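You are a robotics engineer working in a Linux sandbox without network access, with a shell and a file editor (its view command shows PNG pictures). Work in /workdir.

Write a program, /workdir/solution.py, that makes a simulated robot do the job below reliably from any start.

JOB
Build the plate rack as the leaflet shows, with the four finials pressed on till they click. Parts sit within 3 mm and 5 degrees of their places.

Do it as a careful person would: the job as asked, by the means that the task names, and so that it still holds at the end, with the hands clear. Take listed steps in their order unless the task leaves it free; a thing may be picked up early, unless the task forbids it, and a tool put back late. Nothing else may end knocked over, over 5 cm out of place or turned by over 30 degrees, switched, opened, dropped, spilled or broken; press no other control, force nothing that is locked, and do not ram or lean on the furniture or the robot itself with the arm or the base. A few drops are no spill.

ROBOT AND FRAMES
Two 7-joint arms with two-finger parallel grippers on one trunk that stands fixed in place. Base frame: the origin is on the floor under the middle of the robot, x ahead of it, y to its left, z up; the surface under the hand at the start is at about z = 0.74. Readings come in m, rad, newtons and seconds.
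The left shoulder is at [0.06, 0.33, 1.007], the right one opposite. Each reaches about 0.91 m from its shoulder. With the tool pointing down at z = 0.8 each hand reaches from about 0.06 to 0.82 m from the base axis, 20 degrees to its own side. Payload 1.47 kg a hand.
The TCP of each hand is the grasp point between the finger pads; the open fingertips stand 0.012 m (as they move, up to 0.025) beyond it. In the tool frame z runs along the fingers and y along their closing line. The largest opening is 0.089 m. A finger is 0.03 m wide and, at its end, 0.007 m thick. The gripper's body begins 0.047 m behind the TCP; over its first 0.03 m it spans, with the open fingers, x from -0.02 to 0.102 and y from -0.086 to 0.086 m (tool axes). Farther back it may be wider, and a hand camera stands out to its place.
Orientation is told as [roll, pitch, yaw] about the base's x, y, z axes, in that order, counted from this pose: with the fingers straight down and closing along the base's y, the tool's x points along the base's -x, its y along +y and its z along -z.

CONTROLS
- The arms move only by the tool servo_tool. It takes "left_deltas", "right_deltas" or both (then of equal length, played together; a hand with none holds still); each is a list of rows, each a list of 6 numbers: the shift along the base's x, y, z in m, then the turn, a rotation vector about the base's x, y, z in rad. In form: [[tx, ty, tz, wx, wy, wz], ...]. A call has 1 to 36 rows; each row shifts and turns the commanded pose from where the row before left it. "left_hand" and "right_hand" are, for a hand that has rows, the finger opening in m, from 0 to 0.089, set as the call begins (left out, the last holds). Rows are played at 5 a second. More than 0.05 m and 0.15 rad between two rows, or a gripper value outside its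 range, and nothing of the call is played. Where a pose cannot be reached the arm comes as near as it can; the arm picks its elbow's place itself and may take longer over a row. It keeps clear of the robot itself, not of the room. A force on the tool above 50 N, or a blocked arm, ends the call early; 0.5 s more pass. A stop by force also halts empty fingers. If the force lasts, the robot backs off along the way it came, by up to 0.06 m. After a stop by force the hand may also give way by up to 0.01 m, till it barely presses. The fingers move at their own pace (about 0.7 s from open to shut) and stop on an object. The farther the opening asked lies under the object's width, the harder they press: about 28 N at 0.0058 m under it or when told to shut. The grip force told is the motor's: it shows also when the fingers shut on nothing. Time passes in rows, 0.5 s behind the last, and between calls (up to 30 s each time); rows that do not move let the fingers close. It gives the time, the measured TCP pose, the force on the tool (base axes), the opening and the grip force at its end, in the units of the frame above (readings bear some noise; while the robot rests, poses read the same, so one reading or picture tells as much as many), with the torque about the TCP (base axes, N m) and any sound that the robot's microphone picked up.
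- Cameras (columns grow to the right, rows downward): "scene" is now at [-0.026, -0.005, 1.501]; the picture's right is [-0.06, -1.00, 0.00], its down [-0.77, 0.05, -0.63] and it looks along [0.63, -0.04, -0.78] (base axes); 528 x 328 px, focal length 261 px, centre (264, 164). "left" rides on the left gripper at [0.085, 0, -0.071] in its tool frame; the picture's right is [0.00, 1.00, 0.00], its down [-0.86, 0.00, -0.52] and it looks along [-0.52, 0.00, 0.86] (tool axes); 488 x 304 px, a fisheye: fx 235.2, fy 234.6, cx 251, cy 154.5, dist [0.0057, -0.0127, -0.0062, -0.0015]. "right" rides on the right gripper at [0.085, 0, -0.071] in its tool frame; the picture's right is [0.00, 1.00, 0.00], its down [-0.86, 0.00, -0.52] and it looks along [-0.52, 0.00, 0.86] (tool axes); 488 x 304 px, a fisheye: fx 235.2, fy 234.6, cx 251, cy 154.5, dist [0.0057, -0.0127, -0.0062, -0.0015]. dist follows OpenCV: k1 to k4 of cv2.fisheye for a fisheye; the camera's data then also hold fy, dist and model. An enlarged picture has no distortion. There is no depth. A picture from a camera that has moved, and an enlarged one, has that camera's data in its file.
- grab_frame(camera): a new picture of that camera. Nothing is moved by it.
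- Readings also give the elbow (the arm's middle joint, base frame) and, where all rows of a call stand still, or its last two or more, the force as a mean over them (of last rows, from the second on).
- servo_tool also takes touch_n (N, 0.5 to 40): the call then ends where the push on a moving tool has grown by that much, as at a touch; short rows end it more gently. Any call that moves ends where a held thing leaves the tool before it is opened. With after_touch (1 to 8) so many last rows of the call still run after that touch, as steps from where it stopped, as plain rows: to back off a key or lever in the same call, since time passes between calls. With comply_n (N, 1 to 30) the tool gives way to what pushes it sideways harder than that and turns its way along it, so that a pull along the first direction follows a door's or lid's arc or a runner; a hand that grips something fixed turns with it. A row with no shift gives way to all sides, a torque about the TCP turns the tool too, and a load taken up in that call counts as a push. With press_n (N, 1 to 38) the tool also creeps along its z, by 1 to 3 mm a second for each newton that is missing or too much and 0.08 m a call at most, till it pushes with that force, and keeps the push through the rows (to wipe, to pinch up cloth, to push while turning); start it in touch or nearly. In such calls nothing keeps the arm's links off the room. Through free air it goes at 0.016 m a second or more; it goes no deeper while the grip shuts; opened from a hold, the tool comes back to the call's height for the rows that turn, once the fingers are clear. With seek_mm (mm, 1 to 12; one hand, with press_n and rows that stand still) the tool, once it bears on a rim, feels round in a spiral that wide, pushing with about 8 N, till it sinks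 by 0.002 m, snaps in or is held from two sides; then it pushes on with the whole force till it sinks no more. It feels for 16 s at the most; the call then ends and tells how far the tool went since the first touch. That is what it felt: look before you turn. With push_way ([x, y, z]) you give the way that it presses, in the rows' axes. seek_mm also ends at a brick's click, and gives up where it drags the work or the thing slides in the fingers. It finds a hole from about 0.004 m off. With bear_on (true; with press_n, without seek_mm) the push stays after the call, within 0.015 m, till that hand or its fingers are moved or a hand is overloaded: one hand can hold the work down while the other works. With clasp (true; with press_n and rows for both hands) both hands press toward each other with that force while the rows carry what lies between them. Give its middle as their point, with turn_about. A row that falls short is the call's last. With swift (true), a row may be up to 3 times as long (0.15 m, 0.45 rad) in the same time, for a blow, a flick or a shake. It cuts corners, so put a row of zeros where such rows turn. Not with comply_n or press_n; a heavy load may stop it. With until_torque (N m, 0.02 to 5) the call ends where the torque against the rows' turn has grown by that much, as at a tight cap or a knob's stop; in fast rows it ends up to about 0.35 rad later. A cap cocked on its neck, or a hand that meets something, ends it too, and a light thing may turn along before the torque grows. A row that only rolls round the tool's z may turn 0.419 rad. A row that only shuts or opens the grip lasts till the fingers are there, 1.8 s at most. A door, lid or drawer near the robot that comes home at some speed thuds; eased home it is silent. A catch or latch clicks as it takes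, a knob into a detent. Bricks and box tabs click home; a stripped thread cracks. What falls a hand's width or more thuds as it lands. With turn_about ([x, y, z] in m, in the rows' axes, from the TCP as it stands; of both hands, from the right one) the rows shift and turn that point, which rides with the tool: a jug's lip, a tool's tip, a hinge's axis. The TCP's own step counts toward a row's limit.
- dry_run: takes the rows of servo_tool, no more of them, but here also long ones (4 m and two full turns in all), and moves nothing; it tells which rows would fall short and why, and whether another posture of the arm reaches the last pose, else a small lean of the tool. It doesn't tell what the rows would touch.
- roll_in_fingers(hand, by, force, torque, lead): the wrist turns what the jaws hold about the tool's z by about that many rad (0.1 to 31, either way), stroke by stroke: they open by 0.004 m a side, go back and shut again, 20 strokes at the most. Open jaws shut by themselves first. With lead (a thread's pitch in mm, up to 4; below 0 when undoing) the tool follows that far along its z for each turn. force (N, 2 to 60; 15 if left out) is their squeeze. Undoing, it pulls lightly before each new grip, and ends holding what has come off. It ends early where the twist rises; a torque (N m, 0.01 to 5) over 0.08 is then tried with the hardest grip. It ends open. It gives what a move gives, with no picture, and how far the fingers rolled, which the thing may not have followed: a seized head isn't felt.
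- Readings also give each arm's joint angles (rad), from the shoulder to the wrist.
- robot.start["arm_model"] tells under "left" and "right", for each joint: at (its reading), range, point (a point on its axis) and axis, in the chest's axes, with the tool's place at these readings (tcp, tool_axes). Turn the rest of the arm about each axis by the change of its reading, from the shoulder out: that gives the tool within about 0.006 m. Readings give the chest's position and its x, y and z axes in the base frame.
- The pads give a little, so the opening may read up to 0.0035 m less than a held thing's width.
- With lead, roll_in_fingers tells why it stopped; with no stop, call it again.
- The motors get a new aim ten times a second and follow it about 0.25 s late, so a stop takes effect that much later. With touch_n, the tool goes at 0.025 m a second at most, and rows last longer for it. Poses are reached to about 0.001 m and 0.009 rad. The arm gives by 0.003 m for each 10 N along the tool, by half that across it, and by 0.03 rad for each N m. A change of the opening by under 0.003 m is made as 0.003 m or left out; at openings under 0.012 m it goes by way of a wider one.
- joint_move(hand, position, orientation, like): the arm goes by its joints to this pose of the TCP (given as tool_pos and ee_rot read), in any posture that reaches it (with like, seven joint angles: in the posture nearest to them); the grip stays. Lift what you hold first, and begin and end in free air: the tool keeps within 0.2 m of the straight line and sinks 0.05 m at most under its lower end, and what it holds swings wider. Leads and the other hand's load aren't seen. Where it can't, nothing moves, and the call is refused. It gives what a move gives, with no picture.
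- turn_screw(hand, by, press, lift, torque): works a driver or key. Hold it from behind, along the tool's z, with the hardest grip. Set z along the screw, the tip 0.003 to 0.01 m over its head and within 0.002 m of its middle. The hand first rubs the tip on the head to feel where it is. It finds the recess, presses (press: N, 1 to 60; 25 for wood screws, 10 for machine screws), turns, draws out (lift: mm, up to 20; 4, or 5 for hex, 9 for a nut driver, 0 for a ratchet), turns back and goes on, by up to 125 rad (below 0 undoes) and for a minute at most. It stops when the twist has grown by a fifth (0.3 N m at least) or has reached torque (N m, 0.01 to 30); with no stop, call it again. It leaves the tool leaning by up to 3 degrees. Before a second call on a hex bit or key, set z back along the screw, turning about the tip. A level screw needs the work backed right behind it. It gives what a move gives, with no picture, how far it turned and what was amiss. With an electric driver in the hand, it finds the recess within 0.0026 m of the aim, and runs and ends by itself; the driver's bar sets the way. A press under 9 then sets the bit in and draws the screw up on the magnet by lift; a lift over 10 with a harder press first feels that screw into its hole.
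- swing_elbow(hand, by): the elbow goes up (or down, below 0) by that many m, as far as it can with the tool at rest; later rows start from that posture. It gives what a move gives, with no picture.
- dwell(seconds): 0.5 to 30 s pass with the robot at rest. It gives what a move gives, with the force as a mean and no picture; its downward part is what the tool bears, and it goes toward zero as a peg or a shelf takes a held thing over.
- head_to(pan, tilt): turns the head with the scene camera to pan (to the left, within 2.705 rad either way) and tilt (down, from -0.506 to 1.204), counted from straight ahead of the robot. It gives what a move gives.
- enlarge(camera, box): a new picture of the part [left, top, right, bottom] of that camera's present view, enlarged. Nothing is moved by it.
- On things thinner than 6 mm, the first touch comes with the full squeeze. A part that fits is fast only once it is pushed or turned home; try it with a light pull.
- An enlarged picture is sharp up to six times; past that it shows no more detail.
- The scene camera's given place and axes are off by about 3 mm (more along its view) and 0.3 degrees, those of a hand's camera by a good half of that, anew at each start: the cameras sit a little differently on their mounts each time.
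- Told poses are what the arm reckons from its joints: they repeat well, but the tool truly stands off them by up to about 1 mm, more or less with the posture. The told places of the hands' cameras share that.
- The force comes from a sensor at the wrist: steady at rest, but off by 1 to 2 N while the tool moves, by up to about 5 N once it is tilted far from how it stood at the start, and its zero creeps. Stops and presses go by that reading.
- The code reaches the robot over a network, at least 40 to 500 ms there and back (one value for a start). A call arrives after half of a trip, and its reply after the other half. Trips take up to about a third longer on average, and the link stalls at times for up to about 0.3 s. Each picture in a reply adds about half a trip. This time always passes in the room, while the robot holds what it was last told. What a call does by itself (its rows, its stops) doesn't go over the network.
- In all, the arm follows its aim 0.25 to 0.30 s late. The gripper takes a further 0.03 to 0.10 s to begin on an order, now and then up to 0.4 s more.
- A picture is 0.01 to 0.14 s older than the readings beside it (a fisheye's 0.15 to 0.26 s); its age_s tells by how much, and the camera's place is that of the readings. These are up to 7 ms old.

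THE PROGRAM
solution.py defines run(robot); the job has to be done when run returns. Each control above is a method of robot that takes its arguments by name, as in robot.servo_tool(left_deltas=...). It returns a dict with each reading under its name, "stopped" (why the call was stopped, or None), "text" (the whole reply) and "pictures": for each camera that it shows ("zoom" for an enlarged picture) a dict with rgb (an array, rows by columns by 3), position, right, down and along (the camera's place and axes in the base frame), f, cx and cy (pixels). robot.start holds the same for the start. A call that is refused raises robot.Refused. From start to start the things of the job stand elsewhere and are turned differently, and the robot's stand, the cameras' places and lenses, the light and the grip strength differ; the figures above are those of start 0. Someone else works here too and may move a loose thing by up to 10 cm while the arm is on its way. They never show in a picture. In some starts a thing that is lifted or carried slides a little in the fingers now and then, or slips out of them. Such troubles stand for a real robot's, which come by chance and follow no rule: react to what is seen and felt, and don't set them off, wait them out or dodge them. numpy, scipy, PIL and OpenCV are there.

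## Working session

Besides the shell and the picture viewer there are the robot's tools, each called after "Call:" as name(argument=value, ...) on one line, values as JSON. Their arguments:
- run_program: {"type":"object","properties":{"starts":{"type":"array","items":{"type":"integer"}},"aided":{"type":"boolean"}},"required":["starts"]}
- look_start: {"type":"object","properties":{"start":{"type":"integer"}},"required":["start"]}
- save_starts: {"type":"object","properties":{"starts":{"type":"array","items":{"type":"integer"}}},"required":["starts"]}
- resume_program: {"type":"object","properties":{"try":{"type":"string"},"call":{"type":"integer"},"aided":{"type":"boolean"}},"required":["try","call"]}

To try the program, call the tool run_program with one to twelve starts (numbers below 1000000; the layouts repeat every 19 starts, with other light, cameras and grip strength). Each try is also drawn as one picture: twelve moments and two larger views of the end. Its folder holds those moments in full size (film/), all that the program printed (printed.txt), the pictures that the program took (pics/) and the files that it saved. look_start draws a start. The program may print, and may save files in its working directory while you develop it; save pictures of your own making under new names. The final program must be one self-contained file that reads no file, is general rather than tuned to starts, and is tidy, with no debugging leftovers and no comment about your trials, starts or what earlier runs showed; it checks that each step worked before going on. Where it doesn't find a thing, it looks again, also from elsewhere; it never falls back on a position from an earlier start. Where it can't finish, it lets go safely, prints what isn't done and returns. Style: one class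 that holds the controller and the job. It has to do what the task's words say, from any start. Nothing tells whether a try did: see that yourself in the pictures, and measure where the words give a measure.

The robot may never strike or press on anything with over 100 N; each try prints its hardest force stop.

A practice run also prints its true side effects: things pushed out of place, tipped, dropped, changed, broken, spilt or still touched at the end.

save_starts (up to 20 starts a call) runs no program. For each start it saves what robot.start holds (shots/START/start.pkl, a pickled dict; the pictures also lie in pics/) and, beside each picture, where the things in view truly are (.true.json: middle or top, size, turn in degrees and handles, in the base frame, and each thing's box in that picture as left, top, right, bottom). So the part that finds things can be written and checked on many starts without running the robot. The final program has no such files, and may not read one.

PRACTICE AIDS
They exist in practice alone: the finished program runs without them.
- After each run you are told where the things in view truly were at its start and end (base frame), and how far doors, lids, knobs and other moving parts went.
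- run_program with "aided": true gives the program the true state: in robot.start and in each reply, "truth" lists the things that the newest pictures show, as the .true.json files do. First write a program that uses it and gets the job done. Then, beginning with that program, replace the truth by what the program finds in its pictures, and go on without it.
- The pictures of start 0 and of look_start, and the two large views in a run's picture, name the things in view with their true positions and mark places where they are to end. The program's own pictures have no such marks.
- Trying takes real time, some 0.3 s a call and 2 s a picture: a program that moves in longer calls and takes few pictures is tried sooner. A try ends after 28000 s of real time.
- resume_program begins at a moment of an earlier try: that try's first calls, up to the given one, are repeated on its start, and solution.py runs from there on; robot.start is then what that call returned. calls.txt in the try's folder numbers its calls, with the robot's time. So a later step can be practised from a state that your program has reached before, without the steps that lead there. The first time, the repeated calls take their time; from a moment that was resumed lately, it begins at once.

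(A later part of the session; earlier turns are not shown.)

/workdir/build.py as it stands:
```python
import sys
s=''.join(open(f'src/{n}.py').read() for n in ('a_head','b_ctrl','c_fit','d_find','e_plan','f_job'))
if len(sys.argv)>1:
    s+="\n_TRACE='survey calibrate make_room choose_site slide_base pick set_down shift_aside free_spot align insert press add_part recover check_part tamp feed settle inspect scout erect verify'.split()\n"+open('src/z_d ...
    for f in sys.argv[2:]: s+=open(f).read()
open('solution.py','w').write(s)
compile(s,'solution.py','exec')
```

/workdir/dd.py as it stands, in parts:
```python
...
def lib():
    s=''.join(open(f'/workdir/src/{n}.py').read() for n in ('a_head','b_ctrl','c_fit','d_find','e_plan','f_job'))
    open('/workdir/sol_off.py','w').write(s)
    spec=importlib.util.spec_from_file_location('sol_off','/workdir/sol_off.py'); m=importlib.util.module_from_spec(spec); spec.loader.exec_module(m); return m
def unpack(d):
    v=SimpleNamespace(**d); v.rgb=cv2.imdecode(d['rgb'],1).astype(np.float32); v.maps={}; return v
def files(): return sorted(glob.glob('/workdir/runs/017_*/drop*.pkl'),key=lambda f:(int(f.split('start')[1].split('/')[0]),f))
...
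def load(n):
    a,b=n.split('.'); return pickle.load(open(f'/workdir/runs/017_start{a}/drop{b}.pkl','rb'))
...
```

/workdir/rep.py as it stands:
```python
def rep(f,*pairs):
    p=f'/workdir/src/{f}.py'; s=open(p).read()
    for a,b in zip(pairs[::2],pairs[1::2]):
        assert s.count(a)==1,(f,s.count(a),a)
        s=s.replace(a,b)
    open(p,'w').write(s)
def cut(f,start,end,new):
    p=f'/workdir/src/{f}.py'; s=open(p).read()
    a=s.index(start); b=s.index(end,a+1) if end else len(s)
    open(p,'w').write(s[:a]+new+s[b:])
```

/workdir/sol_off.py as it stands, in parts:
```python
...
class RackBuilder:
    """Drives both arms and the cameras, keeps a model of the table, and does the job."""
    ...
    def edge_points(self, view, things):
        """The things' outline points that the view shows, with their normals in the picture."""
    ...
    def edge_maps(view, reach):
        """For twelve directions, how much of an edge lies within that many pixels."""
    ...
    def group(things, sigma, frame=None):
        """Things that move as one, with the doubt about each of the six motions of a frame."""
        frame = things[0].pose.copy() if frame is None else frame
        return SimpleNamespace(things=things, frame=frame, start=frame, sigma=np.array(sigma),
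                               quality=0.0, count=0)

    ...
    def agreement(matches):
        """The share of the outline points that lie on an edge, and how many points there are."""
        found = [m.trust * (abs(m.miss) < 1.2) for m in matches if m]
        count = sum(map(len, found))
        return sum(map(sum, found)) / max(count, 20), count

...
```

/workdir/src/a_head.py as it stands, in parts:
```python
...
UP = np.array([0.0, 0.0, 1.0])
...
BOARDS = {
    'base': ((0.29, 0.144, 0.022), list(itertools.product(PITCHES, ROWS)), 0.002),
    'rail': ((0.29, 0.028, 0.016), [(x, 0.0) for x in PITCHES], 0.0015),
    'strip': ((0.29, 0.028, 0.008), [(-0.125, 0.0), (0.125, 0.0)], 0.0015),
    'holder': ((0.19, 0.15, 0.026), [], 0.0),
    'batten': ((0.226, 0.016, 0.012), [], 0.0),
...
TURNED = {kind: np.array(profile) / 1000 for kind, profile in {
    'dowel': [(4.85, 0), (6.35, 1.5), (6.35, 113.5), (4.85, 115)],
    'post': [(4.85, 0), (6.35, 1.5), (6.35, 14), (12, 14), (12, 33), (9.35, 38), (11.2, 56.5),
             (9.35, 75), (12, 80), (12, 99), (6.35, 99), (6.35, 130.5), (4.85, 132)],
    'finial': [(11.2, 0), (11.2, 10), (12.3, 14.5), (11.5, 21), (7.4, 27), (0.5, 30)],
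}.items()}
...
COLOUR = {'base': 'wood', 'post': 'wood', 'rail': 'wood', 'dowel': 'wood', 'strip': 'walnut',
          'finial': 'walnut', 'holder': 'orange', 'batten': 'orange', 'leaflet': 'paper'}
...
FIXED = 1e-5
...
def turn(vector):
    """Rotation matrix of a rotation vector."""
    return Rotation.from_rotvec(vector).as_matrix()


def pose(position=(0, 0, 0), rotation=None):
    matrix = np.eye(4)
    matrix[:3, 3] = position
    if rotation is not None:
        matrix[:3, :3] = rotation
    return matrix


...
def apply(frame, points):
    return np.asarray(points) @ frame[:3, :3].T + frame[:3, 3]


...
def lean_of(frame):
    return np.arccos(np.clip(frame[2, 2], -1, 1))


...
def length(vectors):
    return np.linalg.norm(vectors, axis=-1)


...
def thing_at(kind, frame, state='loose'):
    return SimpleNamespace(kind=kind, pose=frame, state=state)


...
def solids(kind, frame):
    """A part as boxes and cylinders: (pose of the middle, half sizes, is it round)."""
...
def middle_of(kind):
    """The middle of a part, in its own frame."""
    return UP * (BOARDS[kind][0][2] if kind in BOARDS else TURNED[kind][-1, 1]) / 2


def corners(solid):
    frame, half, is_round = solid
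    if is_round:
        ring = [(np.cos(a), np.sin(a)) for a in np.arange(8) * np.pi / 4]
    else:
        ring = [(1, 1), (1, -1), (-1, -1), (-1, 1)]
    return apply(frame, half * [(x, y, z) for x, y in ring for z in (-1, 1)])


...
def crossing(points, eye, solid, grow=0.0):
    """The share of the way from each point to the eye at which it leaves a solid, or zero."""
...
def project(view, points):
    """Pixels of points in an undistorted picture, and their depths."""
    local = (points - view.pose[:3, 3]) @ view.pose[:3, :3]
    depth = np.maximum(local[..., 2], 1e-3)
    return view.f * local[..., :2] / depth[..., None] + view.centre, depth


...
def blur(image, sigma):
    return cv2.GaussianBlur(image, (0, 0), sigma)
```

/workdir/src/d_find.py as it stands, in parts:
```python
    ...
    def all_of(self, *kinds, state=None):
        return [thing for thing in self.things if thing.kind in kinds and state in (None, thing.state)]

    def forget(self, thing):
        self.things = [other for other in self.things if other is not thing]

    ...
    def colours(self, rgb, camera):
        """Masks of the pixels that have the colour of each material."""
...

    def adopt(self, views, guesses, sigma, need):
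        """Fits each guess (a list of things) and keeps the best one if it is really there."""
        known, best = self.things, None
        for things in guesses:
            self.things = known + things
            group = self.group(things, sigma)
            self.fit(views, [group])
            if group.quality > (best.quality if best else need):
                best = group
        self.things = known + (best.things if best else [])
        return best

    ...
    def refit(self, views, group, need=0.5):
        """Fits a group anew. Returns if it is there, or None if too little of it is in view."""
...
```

View /workdir/m.png

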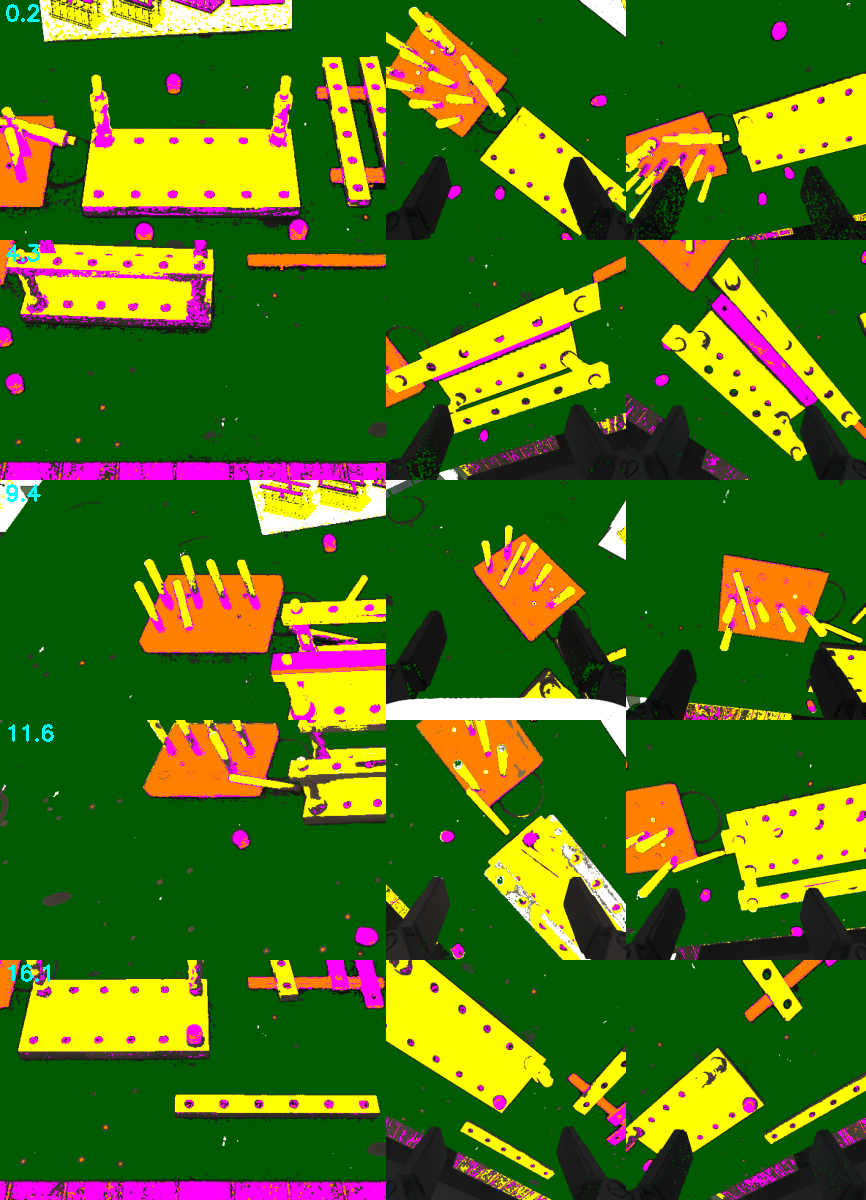

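```bash
cd /workdir; cat > src/d_stray.py <<'E'

    # ------------------------------------------------------------------ finding parts that fell

    def expected(self, view):
        """What the model puts at each pixel: its depth, and the name of its colour."""
        size = np.array(view.rgb.shape[1::-1])
        pixels = np.stack(np.meshgrid(*map(np.arange, size)), -1)
        far = apply(view.pose, 2 * np.dstack([(pixels - view.centre) / view.f, np.ones(size[::-1])]))
        share, colour = np.zeros(size[::-1]), np.full(size[::-1], 'table', 'U6')
        bodies = [(solid, 'hand') for solid in view.screens]
        bodies += [(solid, COLOUR[thing.kind]) for thing in self.things
                   for solid in solids(thing.kind, thing.pose)]
        for solid, name in bodies:
            ends = np.clip(project(view, corners(solid))[0], 0, size).astype(int)
            box = np.s_[ends[:, 1].min():ends[:, 1].max() + 2, ends[:, 0].min():ends[:, 0].max() + 2]
            nearness = crossing(far[box], view.pose[:3, 3], solid, 0.003 if name == 'hand' else 0.001)
            colour[box][nearness > share[box]] = name
            share[box] = np.maximum(share[box], nearness)
        return 2 * (1 - share) * (colour != 'hand'), colour

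    def clues(self, view, kind):
        """The view with only those edges and colours that speak for an unknown part of a kind."""
        depth, colour = self.expected(view)
        edge = self.edge_points(view, self.things)
        along = edge.normals[:, ::-1] * (1, -1) * 16 * edge.unit[:, None]
        unknown = np.ones(depth.shape, np.uint8)
        cv2.polylines(unknown, np.stack([edge.pixels - along / 2, edge.pixels + along / 2], 1).astype(np.int32),
                      False, 0, 5)
        masks, own = self.colours(view.rgb, view.camera), COLOUR[kind]
        other = masks['table'] | masks['orange' if own == 'wood' else 'wood']
        hue = np.where(masks[own], np.where(colour == own, 0.2, 1.0), -1.0 * other)
        self.edge_maps(view, 1)
        return SimpleNamespace(pose=view.pose, f=view.f, centre=view.centre, depth=depth,
                               hue=blur(hue, 2), maps={0: view.maps[0] * unknown * (depth > 0)})

    @staticmethod
    def pixels_of(clue, points):
        """The rows and columns of points in a view, and which of them nothing hides."""
        pixels, depth = project(clue, points)
        inside = np.clip(pixels + 0.5, 0, np.array(clue.depth.shape[::-1]) - 1)
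        at = inside[..., 1].astype(int), inside[..., 0].astype(int)
        return at, (inside == pixels + 0.5).all(-1) & (depth < clue.depth[at] + 0.004)

    def likeness(self, clues, kind, middles, axes, blurred):
        """How well sticks with these middles and axes (length, width, thickness) suit the clues."""
        if kind in BOARDS:
            half = np.array(BOARDS[kind][0]) / 2
            along = np.linspace(-0.95, 0.95, 12) * half[0]
        else:
            along = np.linspace(-0.9, 0.9, 10) * middle_of(kind)[2]
            radius = np.interp(along + middle_of(kind)[2], *TURNED[kind].T[::-1])
        line = middles[:, None] + along[:, None] * axes[:, None, 0]
        score = -20 * np.maximum(self.table + 0.002 - line[..., 2].min(1), 0)
        for clue in clues:
            side = np.cross(axes[:, 0], middles - clue.pose[:3, 3])
            side /= length(side)[:, None]
            if kind in BOARDS:
                radius = (abs(np.einsum('nij,nj->ni', axes, side)) @ half)[:, None]
            normal = project(clue, middles + 0.001 * side)[0] - project(clue, middles)[0]
            direction = np.round(np.arctan2(normal[:, 1], normal[:, 0]) * 12 / np.pi).astype(int) % 12
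            scale = clue.f / length(middles[0] - clue.pose[:3, 3])
            maps = self.edge_maps(clue, int(2 ** np.clip(np.round(np.log2(blurred * scale)), 0, 4)))
            edges = []
            for sign in (1, -1):
                at, shown = self.pixels_of(clue, line + sign * radius[..., None] * side[:, None])
                edges.append(maps[(direction[:, None], *at)] * shown)
            at, shown = self.pixels_of(clue, line)
            merit = np.minimum(*edges) + np.mean(edges, 0) + clue.hue[at] - 0.5
            score += (merit * shown).mean(1) / len(clues)
        return score

    def stray_poses(self, views, kind, spot):
        """The likeliest poses of an unknown part of a kind that lies or stands near a spot."""
        clues = [self.clues(view, kind) for view in views]
        points = self.random.uniform((-0.25, -0.25, 0.003), (0.25, 0.25, 0.15), (300000, 3))
        points += (*spot[:2], self.table)
        promise = np.zeros(len(points))
        for clue in clues:
            at, shown = self.pixels_of(clue, points)
            promise += shown * (clue.hue + 2 * blur(clue.maps[0].max(0), 5) - 0.5)[at]
        seeds = np.repeat(points[np.argsort(-promise)[:3000]], 20, 0)
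        lying = self.random.normal(size=seeds.shape) * (1, 1, self.random.choice((0.1, 1.0)))
        ways = np.where(self.random.random((len(seeds), 1)) < 0.1, UP, lying / length(lying)[:, None])
        reach = BOARDS[kind][0][0] / 2 if kind in BOARDS else middle_of(kind)[2]
        tries = np.c_[seeds + reach * ways * self.random.uniform(-1, 1, (len(seeds), 1)), ways,
                      self.random.normal(size=seeds.shape) * 0.3 + UP]
        for blurred, keep in ((0.007, 600), (0.005, 300), (0.004, 150), (0.003, 80), (0.002, 40), (0.001, 40)):
            ways = tries[:, 3:6] / length(tries[:, 3:6])[:, None]
            across = np.cross(tries[:, 6:], ways)
            across /= length(across)[:, None]
            axes = np.stack([ways, across, np.cross(ways, across)], 1)
            score = self.likeness(clues, kind, tries[:, :3], axes, blurred)
            order = np.argsort(-score)
            places = np.unique(np.round(tries[order, :3] / (3 * blurred)), axis=0, return_index=True)[1]
            best = order[np.sort(places)[:keep]]
            found = [(score[k], tries[k, :3], axes[k]) for k in best]
            parents = np.repeat(np.c_[tries[best, :3], ways[best], axes[best, 2]], 12000 // keep, 0)
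            noise = self.random.normal(size=parents.shape) * np.repeat((0.6, 0.7 / reach, 100), 3)
            noise[:, :3] += 2 * self.random.normal(size=(len(noise), 1)) * parents[:, 3:6]
            tries = parents + blurred * noise * self.random.random((len(noise), 1))
        return found
E
sed -i "s/'d_find','e_plan'/'d_find','d_stray','e_plan'/" build.py dd.py
cat > dst.py <<'E'
import dd,sys,numpy as np,cv2,time
np.set_printoptions(precision=3,suppress=True)
L=dd.lib()
def setup(n):
    d=dd.load(n); c=np.array([*d['lost'][:2,3],0.76])
    S=L.RackBuilder.__new__(L.RackBuilder); S.__dict__.update(d['state']); S.skins={}; S.now=d['now']
    vs=[dd.unpack(v) for v in d['views'][1:]]
    vs=sorted(vs,key=lambda v:np.linalg.norm(L.project(v,c)[0]-(264,164)))[:2]
    return d,S,c,vs+[dd.unpack(h) for h in d['hands']]
if __name__=='__main__':
  for n in sys.argv[1:]:
    d,S,c,vs=setup(n); t=time.time()
    f=S.stray_poses(vs,d['kind'],c)
    out=[]
    for s,m,a in f:
        if all(np.linalg.norm(m-o[1])>0.04 for o in out): out.append((s,m,a))
    T=np.array([t['centre'] for t in d['truth'] if t['name'].split()[-1]==d['kind']] or [[0,0,0]])
    print(n,d['kind'],'%.1fs'%(time.time()-t),' | '.join('%.2f %s tilt%.0f err%.0f'%(s,m,np.degrees(np.arccos(abs(a[0,2]))),1000*np.linalg.norm(T-m,axis=1).min()) for s,m,a in out[:2]))
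E
python3 dst.py 0.0 0.2 0.3 0.5 1.0 1.2 1.4 1.6 2.0 2.2 4.0 4.2 4.3 6.0 6.2 9.0 9.4 10.0 10.2 10.4 11.0 11.6 13.2 16.0 16.2
```

```text
0.0 post 2.8s 0.68 [0.703 0.323 0.815] tilt1 err3
0.2 post 2.7s 1.24 [0.687 0.229 0.775] tilt89 err2
0.3 rail 2.7s 1.41 [ 0.736 -0.157  0.753] tilt90 err6
0.5 strip 2.7s 1.45 [ 0.715 -0.358  0.76 ] tilt89 err4
1.0 dowel 2.4s 0.52 [0.799 0.153 0.894] tilt53 err284 | 0.52 [0.84  0.15  0.858] tilt55 err301
1.2 dowel 2.7s 0.57 [0.598 0.244 0.919] tilt0 err2 | 0.53 [0.897 0.171 0.824] tilt53 err320
1.4 dowel 2.7s 1.39 [0.483 0.052 0.937] tilt35 err27 | 1.33 [0.513 0.055 0.905] tilt36 err17
1.6 dowel 2.4s 2.14 [0.601 0.588 0.762] tilt72 err6
2.0 post 2.6s 0.61 [0.585 0.111 0.776] tilt87 err3 | 0.59 [0.797 0.147 0.828] tilt68 err121
2.2 post 2.5s 0.94 [0.596 0.243 0.836] tilt2 err4
4.0 dowel 2.6s 1.61 [0.667 0.366 0.776] tilt89 err5
4.2 dowel 2.5s 1.63 [ 0.767 -0.015  0.749] tilt90 err3
4.3 strip 2.7s 0.37 [0.594 0.112 0.765] tilt88 err385
6.0 post 2.5s 1.61 [0.592 0.269 0.776] tilt87 err2
6.2 post 2.4s 1.13 [0.582 0.422 0.779] tilt87 err2 | 1.09 [0.56  0.25  0.813] tilt50 err54
9.0 dowel 2.5s 1.02 [0.923 0.242 0.821] tilt59 err236 | 1.01 [0.908 0.194 0.817] tilt52 err245
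9.4 dowel 2.4s 1.63 [0.706 0.449 0.769] tilt87 err4
10.0 dowel 2.6s 1.65 [0.756 0.179 0.764] tilt66 err20
10.2 dowel 2.5s 0.97 [0.751 0.182 0.75 ] tilt83 err5
10.4 dowel 2.5s 1.45 [0.746 0.181 0.757] tilt78 err11
11.0 dowel 2.6s 1.92 [0.539 0.344 0.766] tilt68 err4
11.6 dowel 2.5s 1.90 [0.539 0.344 0.766] tilt68 err4
13.2 post 2.6s 1.55 [0.569 0.28  0.81 ] tilt1 err5
16.0 post 2.5s 0.81 [0.682 0.377 0.782] tilt89 err5
16.2 post 2.5s 1.30 [0.796 0.438 0.763] tilt71 err9
```

```bash
cd /workdir; python3 - <<'E'
from rep import *
rep('d_stray','''            nearness = crossing(far[box], view.pose[:3, 3], solid, 0.003 if name == 'hand' else 0.001)
''','''            nearness = crossing(far[box], view.pose[:3, 3], solid, grow)
''','''            ends = np.clip(project(view, corners(solid))[0], 0, size).astype(int)
''','''            grow = {'hand': 0.003, 'paper': 0.02}.get(name, 0.001)
            ends = project(view, corners((solid[0], solid[1] + grow, False)))[0]
            ends = np.clip(ends, 0, size).astype(int)
''',"(colour != 'hand'), colour","~np.isin(colour, ('hand', 'paper')), colour",
"score = -20 * np.maximum(self.table + 0.002 - line[..., 2].min(1), 0)",
"height = line[..., 2] - self.table\n        score = 40 * np.minimum(height.min(1) - 0.004, 0) - 2 * height.mean(1)",
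"lying = self.random.normal(size=seeds.shape) * (1, 1, self.random.choice((0.1, 1.0)))",
"lying = self.random.normal(size=seeds.shape)\n        lying[:, 2] *= self.random.random(len(seeds)) ** 2",
"            found = [(score[k], tries[k, :3], axes[k]) for k in best]\n","            found = [(tries[k, :3], axes[k]) for k in best if score[k] > 0.1]\n")
open('src/d_stray.py','a').write('''
    def find_stray(self, views, kind, spot):
        """Adds a part of a kind to the model if the views show an unknown one. Returns it."""
        tried = []
        for middle, axes in self.stray_poses(views, kind, spot):
            if len(tried) == 3 or any(length(middle - other) < 0.02 for other in tried):
                continue
            tried.append(middle)
            if kind in BOARDS:
                turns = [axes.T @ turn([roll, 0, 0]) for roll in (0, -0.6, 0.6, np.pi / 2)]
                sigma = (0.006, 0.003, 0.003, 0.15, 0.02, 0.02)
            elif kind == 'finial':
                turns = [np.eye(3)] + [turn(yaw * UP) @ turn([0, np.pi / 2, 0])
                                       for yaw in np.arange(8) * np.pi / 4]
                sigma = (0.002, 0.002, 0.002, 0.15, 0.15, FIXED)
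            else:
                turns = [axes[[1, 2, 0]].T @ turn([flip, 0, 0]) for flip in (0, np.pi)]
                sigma = (0.002, 0.002, 0.005, 0.03, 0.03, FIXED)
            guesses = [[thing_at(kind, pose(middle, axes) @ pose(-middle_of(kind)))] for axes in turns]
            found = self.adopt(views, guesses, sigma, 0.5, pose(middle_of(kind)))
            if found:
                part = found.things[0]
                if part.pose[2, 2] < 0 and kind not in ('post', 'finial'):
                    part.pose = part.pose @ flip_of(kind)
                return part
        return None
''')
rep('a_head','''def corners(solid):''','''def flip_of(kind):
    """Turns a part upside down about its middle."""
    return pose(2 * middle_of(kind), turn([np.pi, 0, 0]))


def corners(solid):''')
rep('d_find','def adopt(self, views, guesses, sigma, need):','def adopt(self, views, guesses, sigma, need, pivot=np.eye(4)):',
'group = self.group(things, sigma)','group = self.group(things, sigma, things[0].pose @ pivot)')
E
cat > dst2.py <<'E'
import dd,sys,numpy as np,cv2,time,pickle
from dst import *
fit=L.RackBuilder.fit; log=[]
def fit2(self,views,groups,*a,**k):
    ms=fit(self,views,groups,*a,**k); log.append((groups[0],ms)); return ms
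L.RackBuilder.fit=fit2
NEED=dict(post=4,rail=2,dowel=8,strip=2,finial=4)
for st in sys.argv[1:]:
    extra=[]
    for n in [dd.name(f) for f in dd.files() if dd.name(f).split('.')[0]==st]:
        d,S,c,vs=setup(n); t=time.time(); kind=d['kind']
        keep=[]
        S.things=S.things+extra
        for e in list(extra):
            g=S.group([e],(0.002,0.002,0.001,0.01,0.01,0.01))
            if S.refit(vs,g) is False: S.forget(e); extra=[x for x in extra if x is not e]
        res=[]
        for k in NEED:
            while len(S.all_of(k))<NEED[k]:
                log.clear(); p=S.find_stray(vs,k,c)
                if p is None:
                    if k==kind and log: res.append('%s none best q%.2f'%(k,max(g.quality for g,_ in log)))
                    elif k==kind: res.append(k+' none')
                    break
                extra.append(p); g,ms=next(x for x in log if x[0].things[0] is p)
                m=L.apply(p.pose,L.middle_of(k))
                T=np.array([t['centre'] for t in d['truth'] if t['name'].split()[-1]==k] or [[9,9,9]])
                e=np.linalg.norm(T-m,axis=1).min()
                res.append('%s%s L%.0f %s%s'%(k,m,np.degrees(L.lean_of(p.pose)),' '.join('%.2f/%d'%S.agreement([x]) for x in ms),' err%.0f'%(1000*e) if e<0.1 else ''))
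                ims=[]
                for v in vs:
                    u=L.project(v,m)[0]; r=int(v.f*(0.03 if k=='finial' else 0.09 if k in('post','dowel') else 0.16)/np.linalg.norm(m-v.pose[:3,3]))
                    if not(0<u[0]<v.rgb.shape[1] and 0<u[1]<v.rgb.shape[0]): continue
                    s=70/r; M=np.array([[s,0,70-s*u[0]],[0,s,70-s*u[1]]]); im=cv2.warpAffine(v.rgb,M,(140,140)).clip(0,255).astype(np.uint8)
                    for x in ms:
                        if x.view is v:
                            for q in L.project(v,L.apply(g.frame,x.local))[0]: cv2.circle(im,tuple((16*(q*s+M[:,2])).astype(int)),8,(0,0,255),-1,cv2.LINE_AA,4)
                    ims.append(im)
                if ims:
                    im=np.hstack((ims[-3:]+[np.zeros_like(ims[0])]*3)[:3]); cv2.putText(im,n,(2,12),0,0.45,(255,255,0),1)
                    cv2.imwrite(f'/tmp/f_{k}_{n}_{len(extra)}.png',im[...,::-1])
        print(n,kind,'%.0fs'%(time.time()-t),' | '.join(res),flush=True)
E
rm -f /tmp/f_*.png; (OMP_NUM_THREADS=1 python3 dst2.py 0 1 2 4 6 > l1.txt 2>&1 &  OMP_NUM_THREADS=1 python3 dst2.py 9 10 11 13 16 > l2.txt 2>&1; wait); cat l1.txt l2.txt | sed 's/0\././g; s/  */ /g' | cut -c1-230
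```

```text
.0 post 3s post[.702 .322 .818] L0 .93/82 .95/62 .85/85 err1
.1 finial 4s finial[.465 .146 .753] L96 .93/29 .75/15 .90/21 .75/21
.2 post 3s post[.688 .228 .777] L88 .84/57 1.00/91 .95/88 err0
.3 rail 4s rail[ .736 -.155 .748] L1 .99/158 .97/58 .97/197 1.00/162 err1
.4 finial 4s finial[ .541 -.054 .752] L91 .96/24 .99/28 .96/27 .88/23
.5 strip 4s strip[ .716 -.358 .756] L0 .96/149 .98/62 .82/137 .95/106 err1
1.0 dowel 3s dowel none best q.29
1.1 finial 6s dowel[.279 .006 .771] L54 .94/64 .24/59 .70/66 | finial[.428 .285 .755] L100 1.00/23 .35/9 .88/28 .95/24
1.2 dowel 3s dowel[.597 .244 .92 ] L0 .96/64 .43/12 .44/59 err2
1.3 strip 4s strip[.659 .011 .755] L62 .82/108 .72/67 .93/143 .91/143
1.4 dowel 4s dowel[ .696 -.097 .747] L89 .50/10 1.00/62 1.00/38 1.00/22 err1
1.5 finial 4s finial none best q.47
1.6 dowel 9s dowel[.601 .583 .762] L74 .98/65 .98/65 1.00/66 .98/66 err1 | dowel[.612 .232 .792] L48 .95/66 .98/66 .16/14 err68 | finial[.644 .475 .785] L93 .51/17 .36/17 .43/16
2.0 post 3s post[.584 .108 .775] L93 .97/89 .95/89 .98/89 1.00/88 err1
2.1 finial 4s finial[.458 .071 .752] L78 .87/29 .74/28 .64/20
2.2 post 3s post[.597 .242 .831] L0 .94/83 .89/45 .84/33 .89/91 err1
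2.3 rail 5s rail[ .437 -.205 .748] L0 1.00/144 1.00/134 1.00/198 .98/198 err1
2.5 strip 5s strip[ .748 -.182 .759] L14 .70/103 .86/144 .67/144
4.0 dowel 3s dowel[.669 .368 .773] L89 1.00/48 .96/24 1.00/64 1.00/55 err2
4.1 finial 4s finial[.396 .247 .755] L4 .86/29 .86/30 .97/31
4.2 dowel 3s dowel[ .767 -.014 .747] L90 1.00/60 1.00/64 1.00/63 err2
4.3 strip 4s strip[.594 .115 .766] L5 .63/38 .94/101
4.4 dowel 4s dowel[.525 .288 .747] L90 1.00/43 .98/64 1.00/64 1.00/62 err2
4.6 dowel 7s dowel[.427 .397 .747] L90 1.00/64 1.00/46 1.00/49 err1 | finial[.65 .419 .783] L92 .42/23 .37/11 .64/17
6.0 post 3s post[.593 .269 .774] L95 .91/89 .90/89 .93/89 .92/89 err1
6.1 finial 4s finial[ .412 -.052 .752] L99 .83/29 .68/26 .76/25
6.2 post 3s post[.582 .423 .779] L90 .93/43 .91/43 .95/85 1.00/82 err1
6.4 finial 5s finial[.493 .464 .787] L4 .51/18
9.0 dowel 4s dowel[.641 .217 .796] L1 .96/32 .97/32 .45/10 .89/66 err2
9.1 finial 4s finial[ .677 -.135 .748] L90 .33/10 .80/22 .34/13
9.2 dowel 6s dowel[.66 .222 .746] L90 .98/43 .98/41 1.00/65 1.00/64 err1 | dowel[.741 .187 .747] L88 .97/35 1.00/65 1.00/62 err2
9.3 strip 4s strip[.509 .1 .866] L0 .99/128 1.00/115 .97/97 .95/111
9.4 dowel 3s dowel[.704 .448 .769] L86 .97/66 .70/14 .98/55 1.00/57 err3
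9.5 finial 5s finial none best q.49
9.6 dowel 7s dowel[.644 .436 .823] L0 .94/64 .81/20 .95/66 .91/66 err2 | finial[.699 .421 .782] L95 .69/16 .57/18 .58/15
1.0 dowel 3s dowel[.751 .178 .761] L72 1.00/53 .51/63 .94/64 err16
1.1 finial 3s finial[.393 .276 .749] L84 .35/10 .84/21 .64/15
1.2 dowel 3s dowel[.607 .376 .804] L1 .82/52 .97/34 .94/26 1.00/49 err2
1.3 strip 4s strip[ .626 -.079 .745] L3 .88/36 .91/56 .87/141 1.00/142
1.4 dowel 3s dowel[.532 .14 .768] L90 1.00/37 1.00/20 .97/64 1.00/34 err2
1.5 finial 4s finial[ .622 -.167 .744] L88 .53/17 .65/17 .45/11 .54/12
1.6 dowel 3s dowel[.53 .388 .748] L90 .98/57 .96/57 1.00/60 .98/63 err2
11.0 dowel 6s dowel[.539 .341 .766] L68 1.00/64 1.00/64 1.00/64 1.00/64 err1 | finial[.723 .436 .758] L4 .74/27 .91/31 1.00/26
11.1 finial 4s finial[.278 .139 .748] L88 .90/21 .90/20
11.2 dowel 3s dowel[.548 .392 .823] L1 .92/55 .91/55 .82/19 1.00/72 err2
11.3 strip 4s strip[ .603 -.119 .756] L0 .94/108 .85/101 .83/144 .95/147 err93
11.4 dowel 4s dowel none best q.20
11.5 finial 7s dowel[.475 .189 .751] L88 .93/30 .34/15 | finial[.522 .447 .746] L85 .35/18 .61/18 .39/10
11.6 dowel 7s dowel[.566 .197 .761] L89 .96/50 err7 | finial[.581 .508 .796] L90 .55/29 .49/29
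13.1 finial 6s finial[.682 .179 .753] L95 .95/20 .84/20 .87/25
13.2 post 6s post[.571 .281 .805] L0 .91/94 .92/87 .92/36 .93/89 err2 | post[.603 .422 .817] L0 .89/70 .85/33 .74/87 .84/86 err1
13.3 rail 5s rail[ .583 -.061 .747] L3 .99/146 .99/147 .97/196 .99/198 err1
13.4 finial 4s finial[.457 .042 .755] L90 .99/28 .66/24 .62/26
16.0 post 3s post[.679 .378 .779] L90 .82/45 .37/10 .92/71 .98/88 err1
16.1 finial 4s finial[ .503 -.003 .776] L1 1.00/24 .90/18 1.00/22 1.00/22
16.2 post 3s post[.787 .438 .761] L103 .95/81 .92/90 1.00/93 err1
16.3 rail 4s rail[ .462 -.059 .748] L0 1.00/198 .99/173 .99/176 err1
16.4 finial 4s finial[.343 .372 .752] L90 .86/28 .75/18 1.00/30
16.5 strip 4s strip[ .66 -.075 .77 ] L3 .80/17 .92/149 .95/97 .68/127
```

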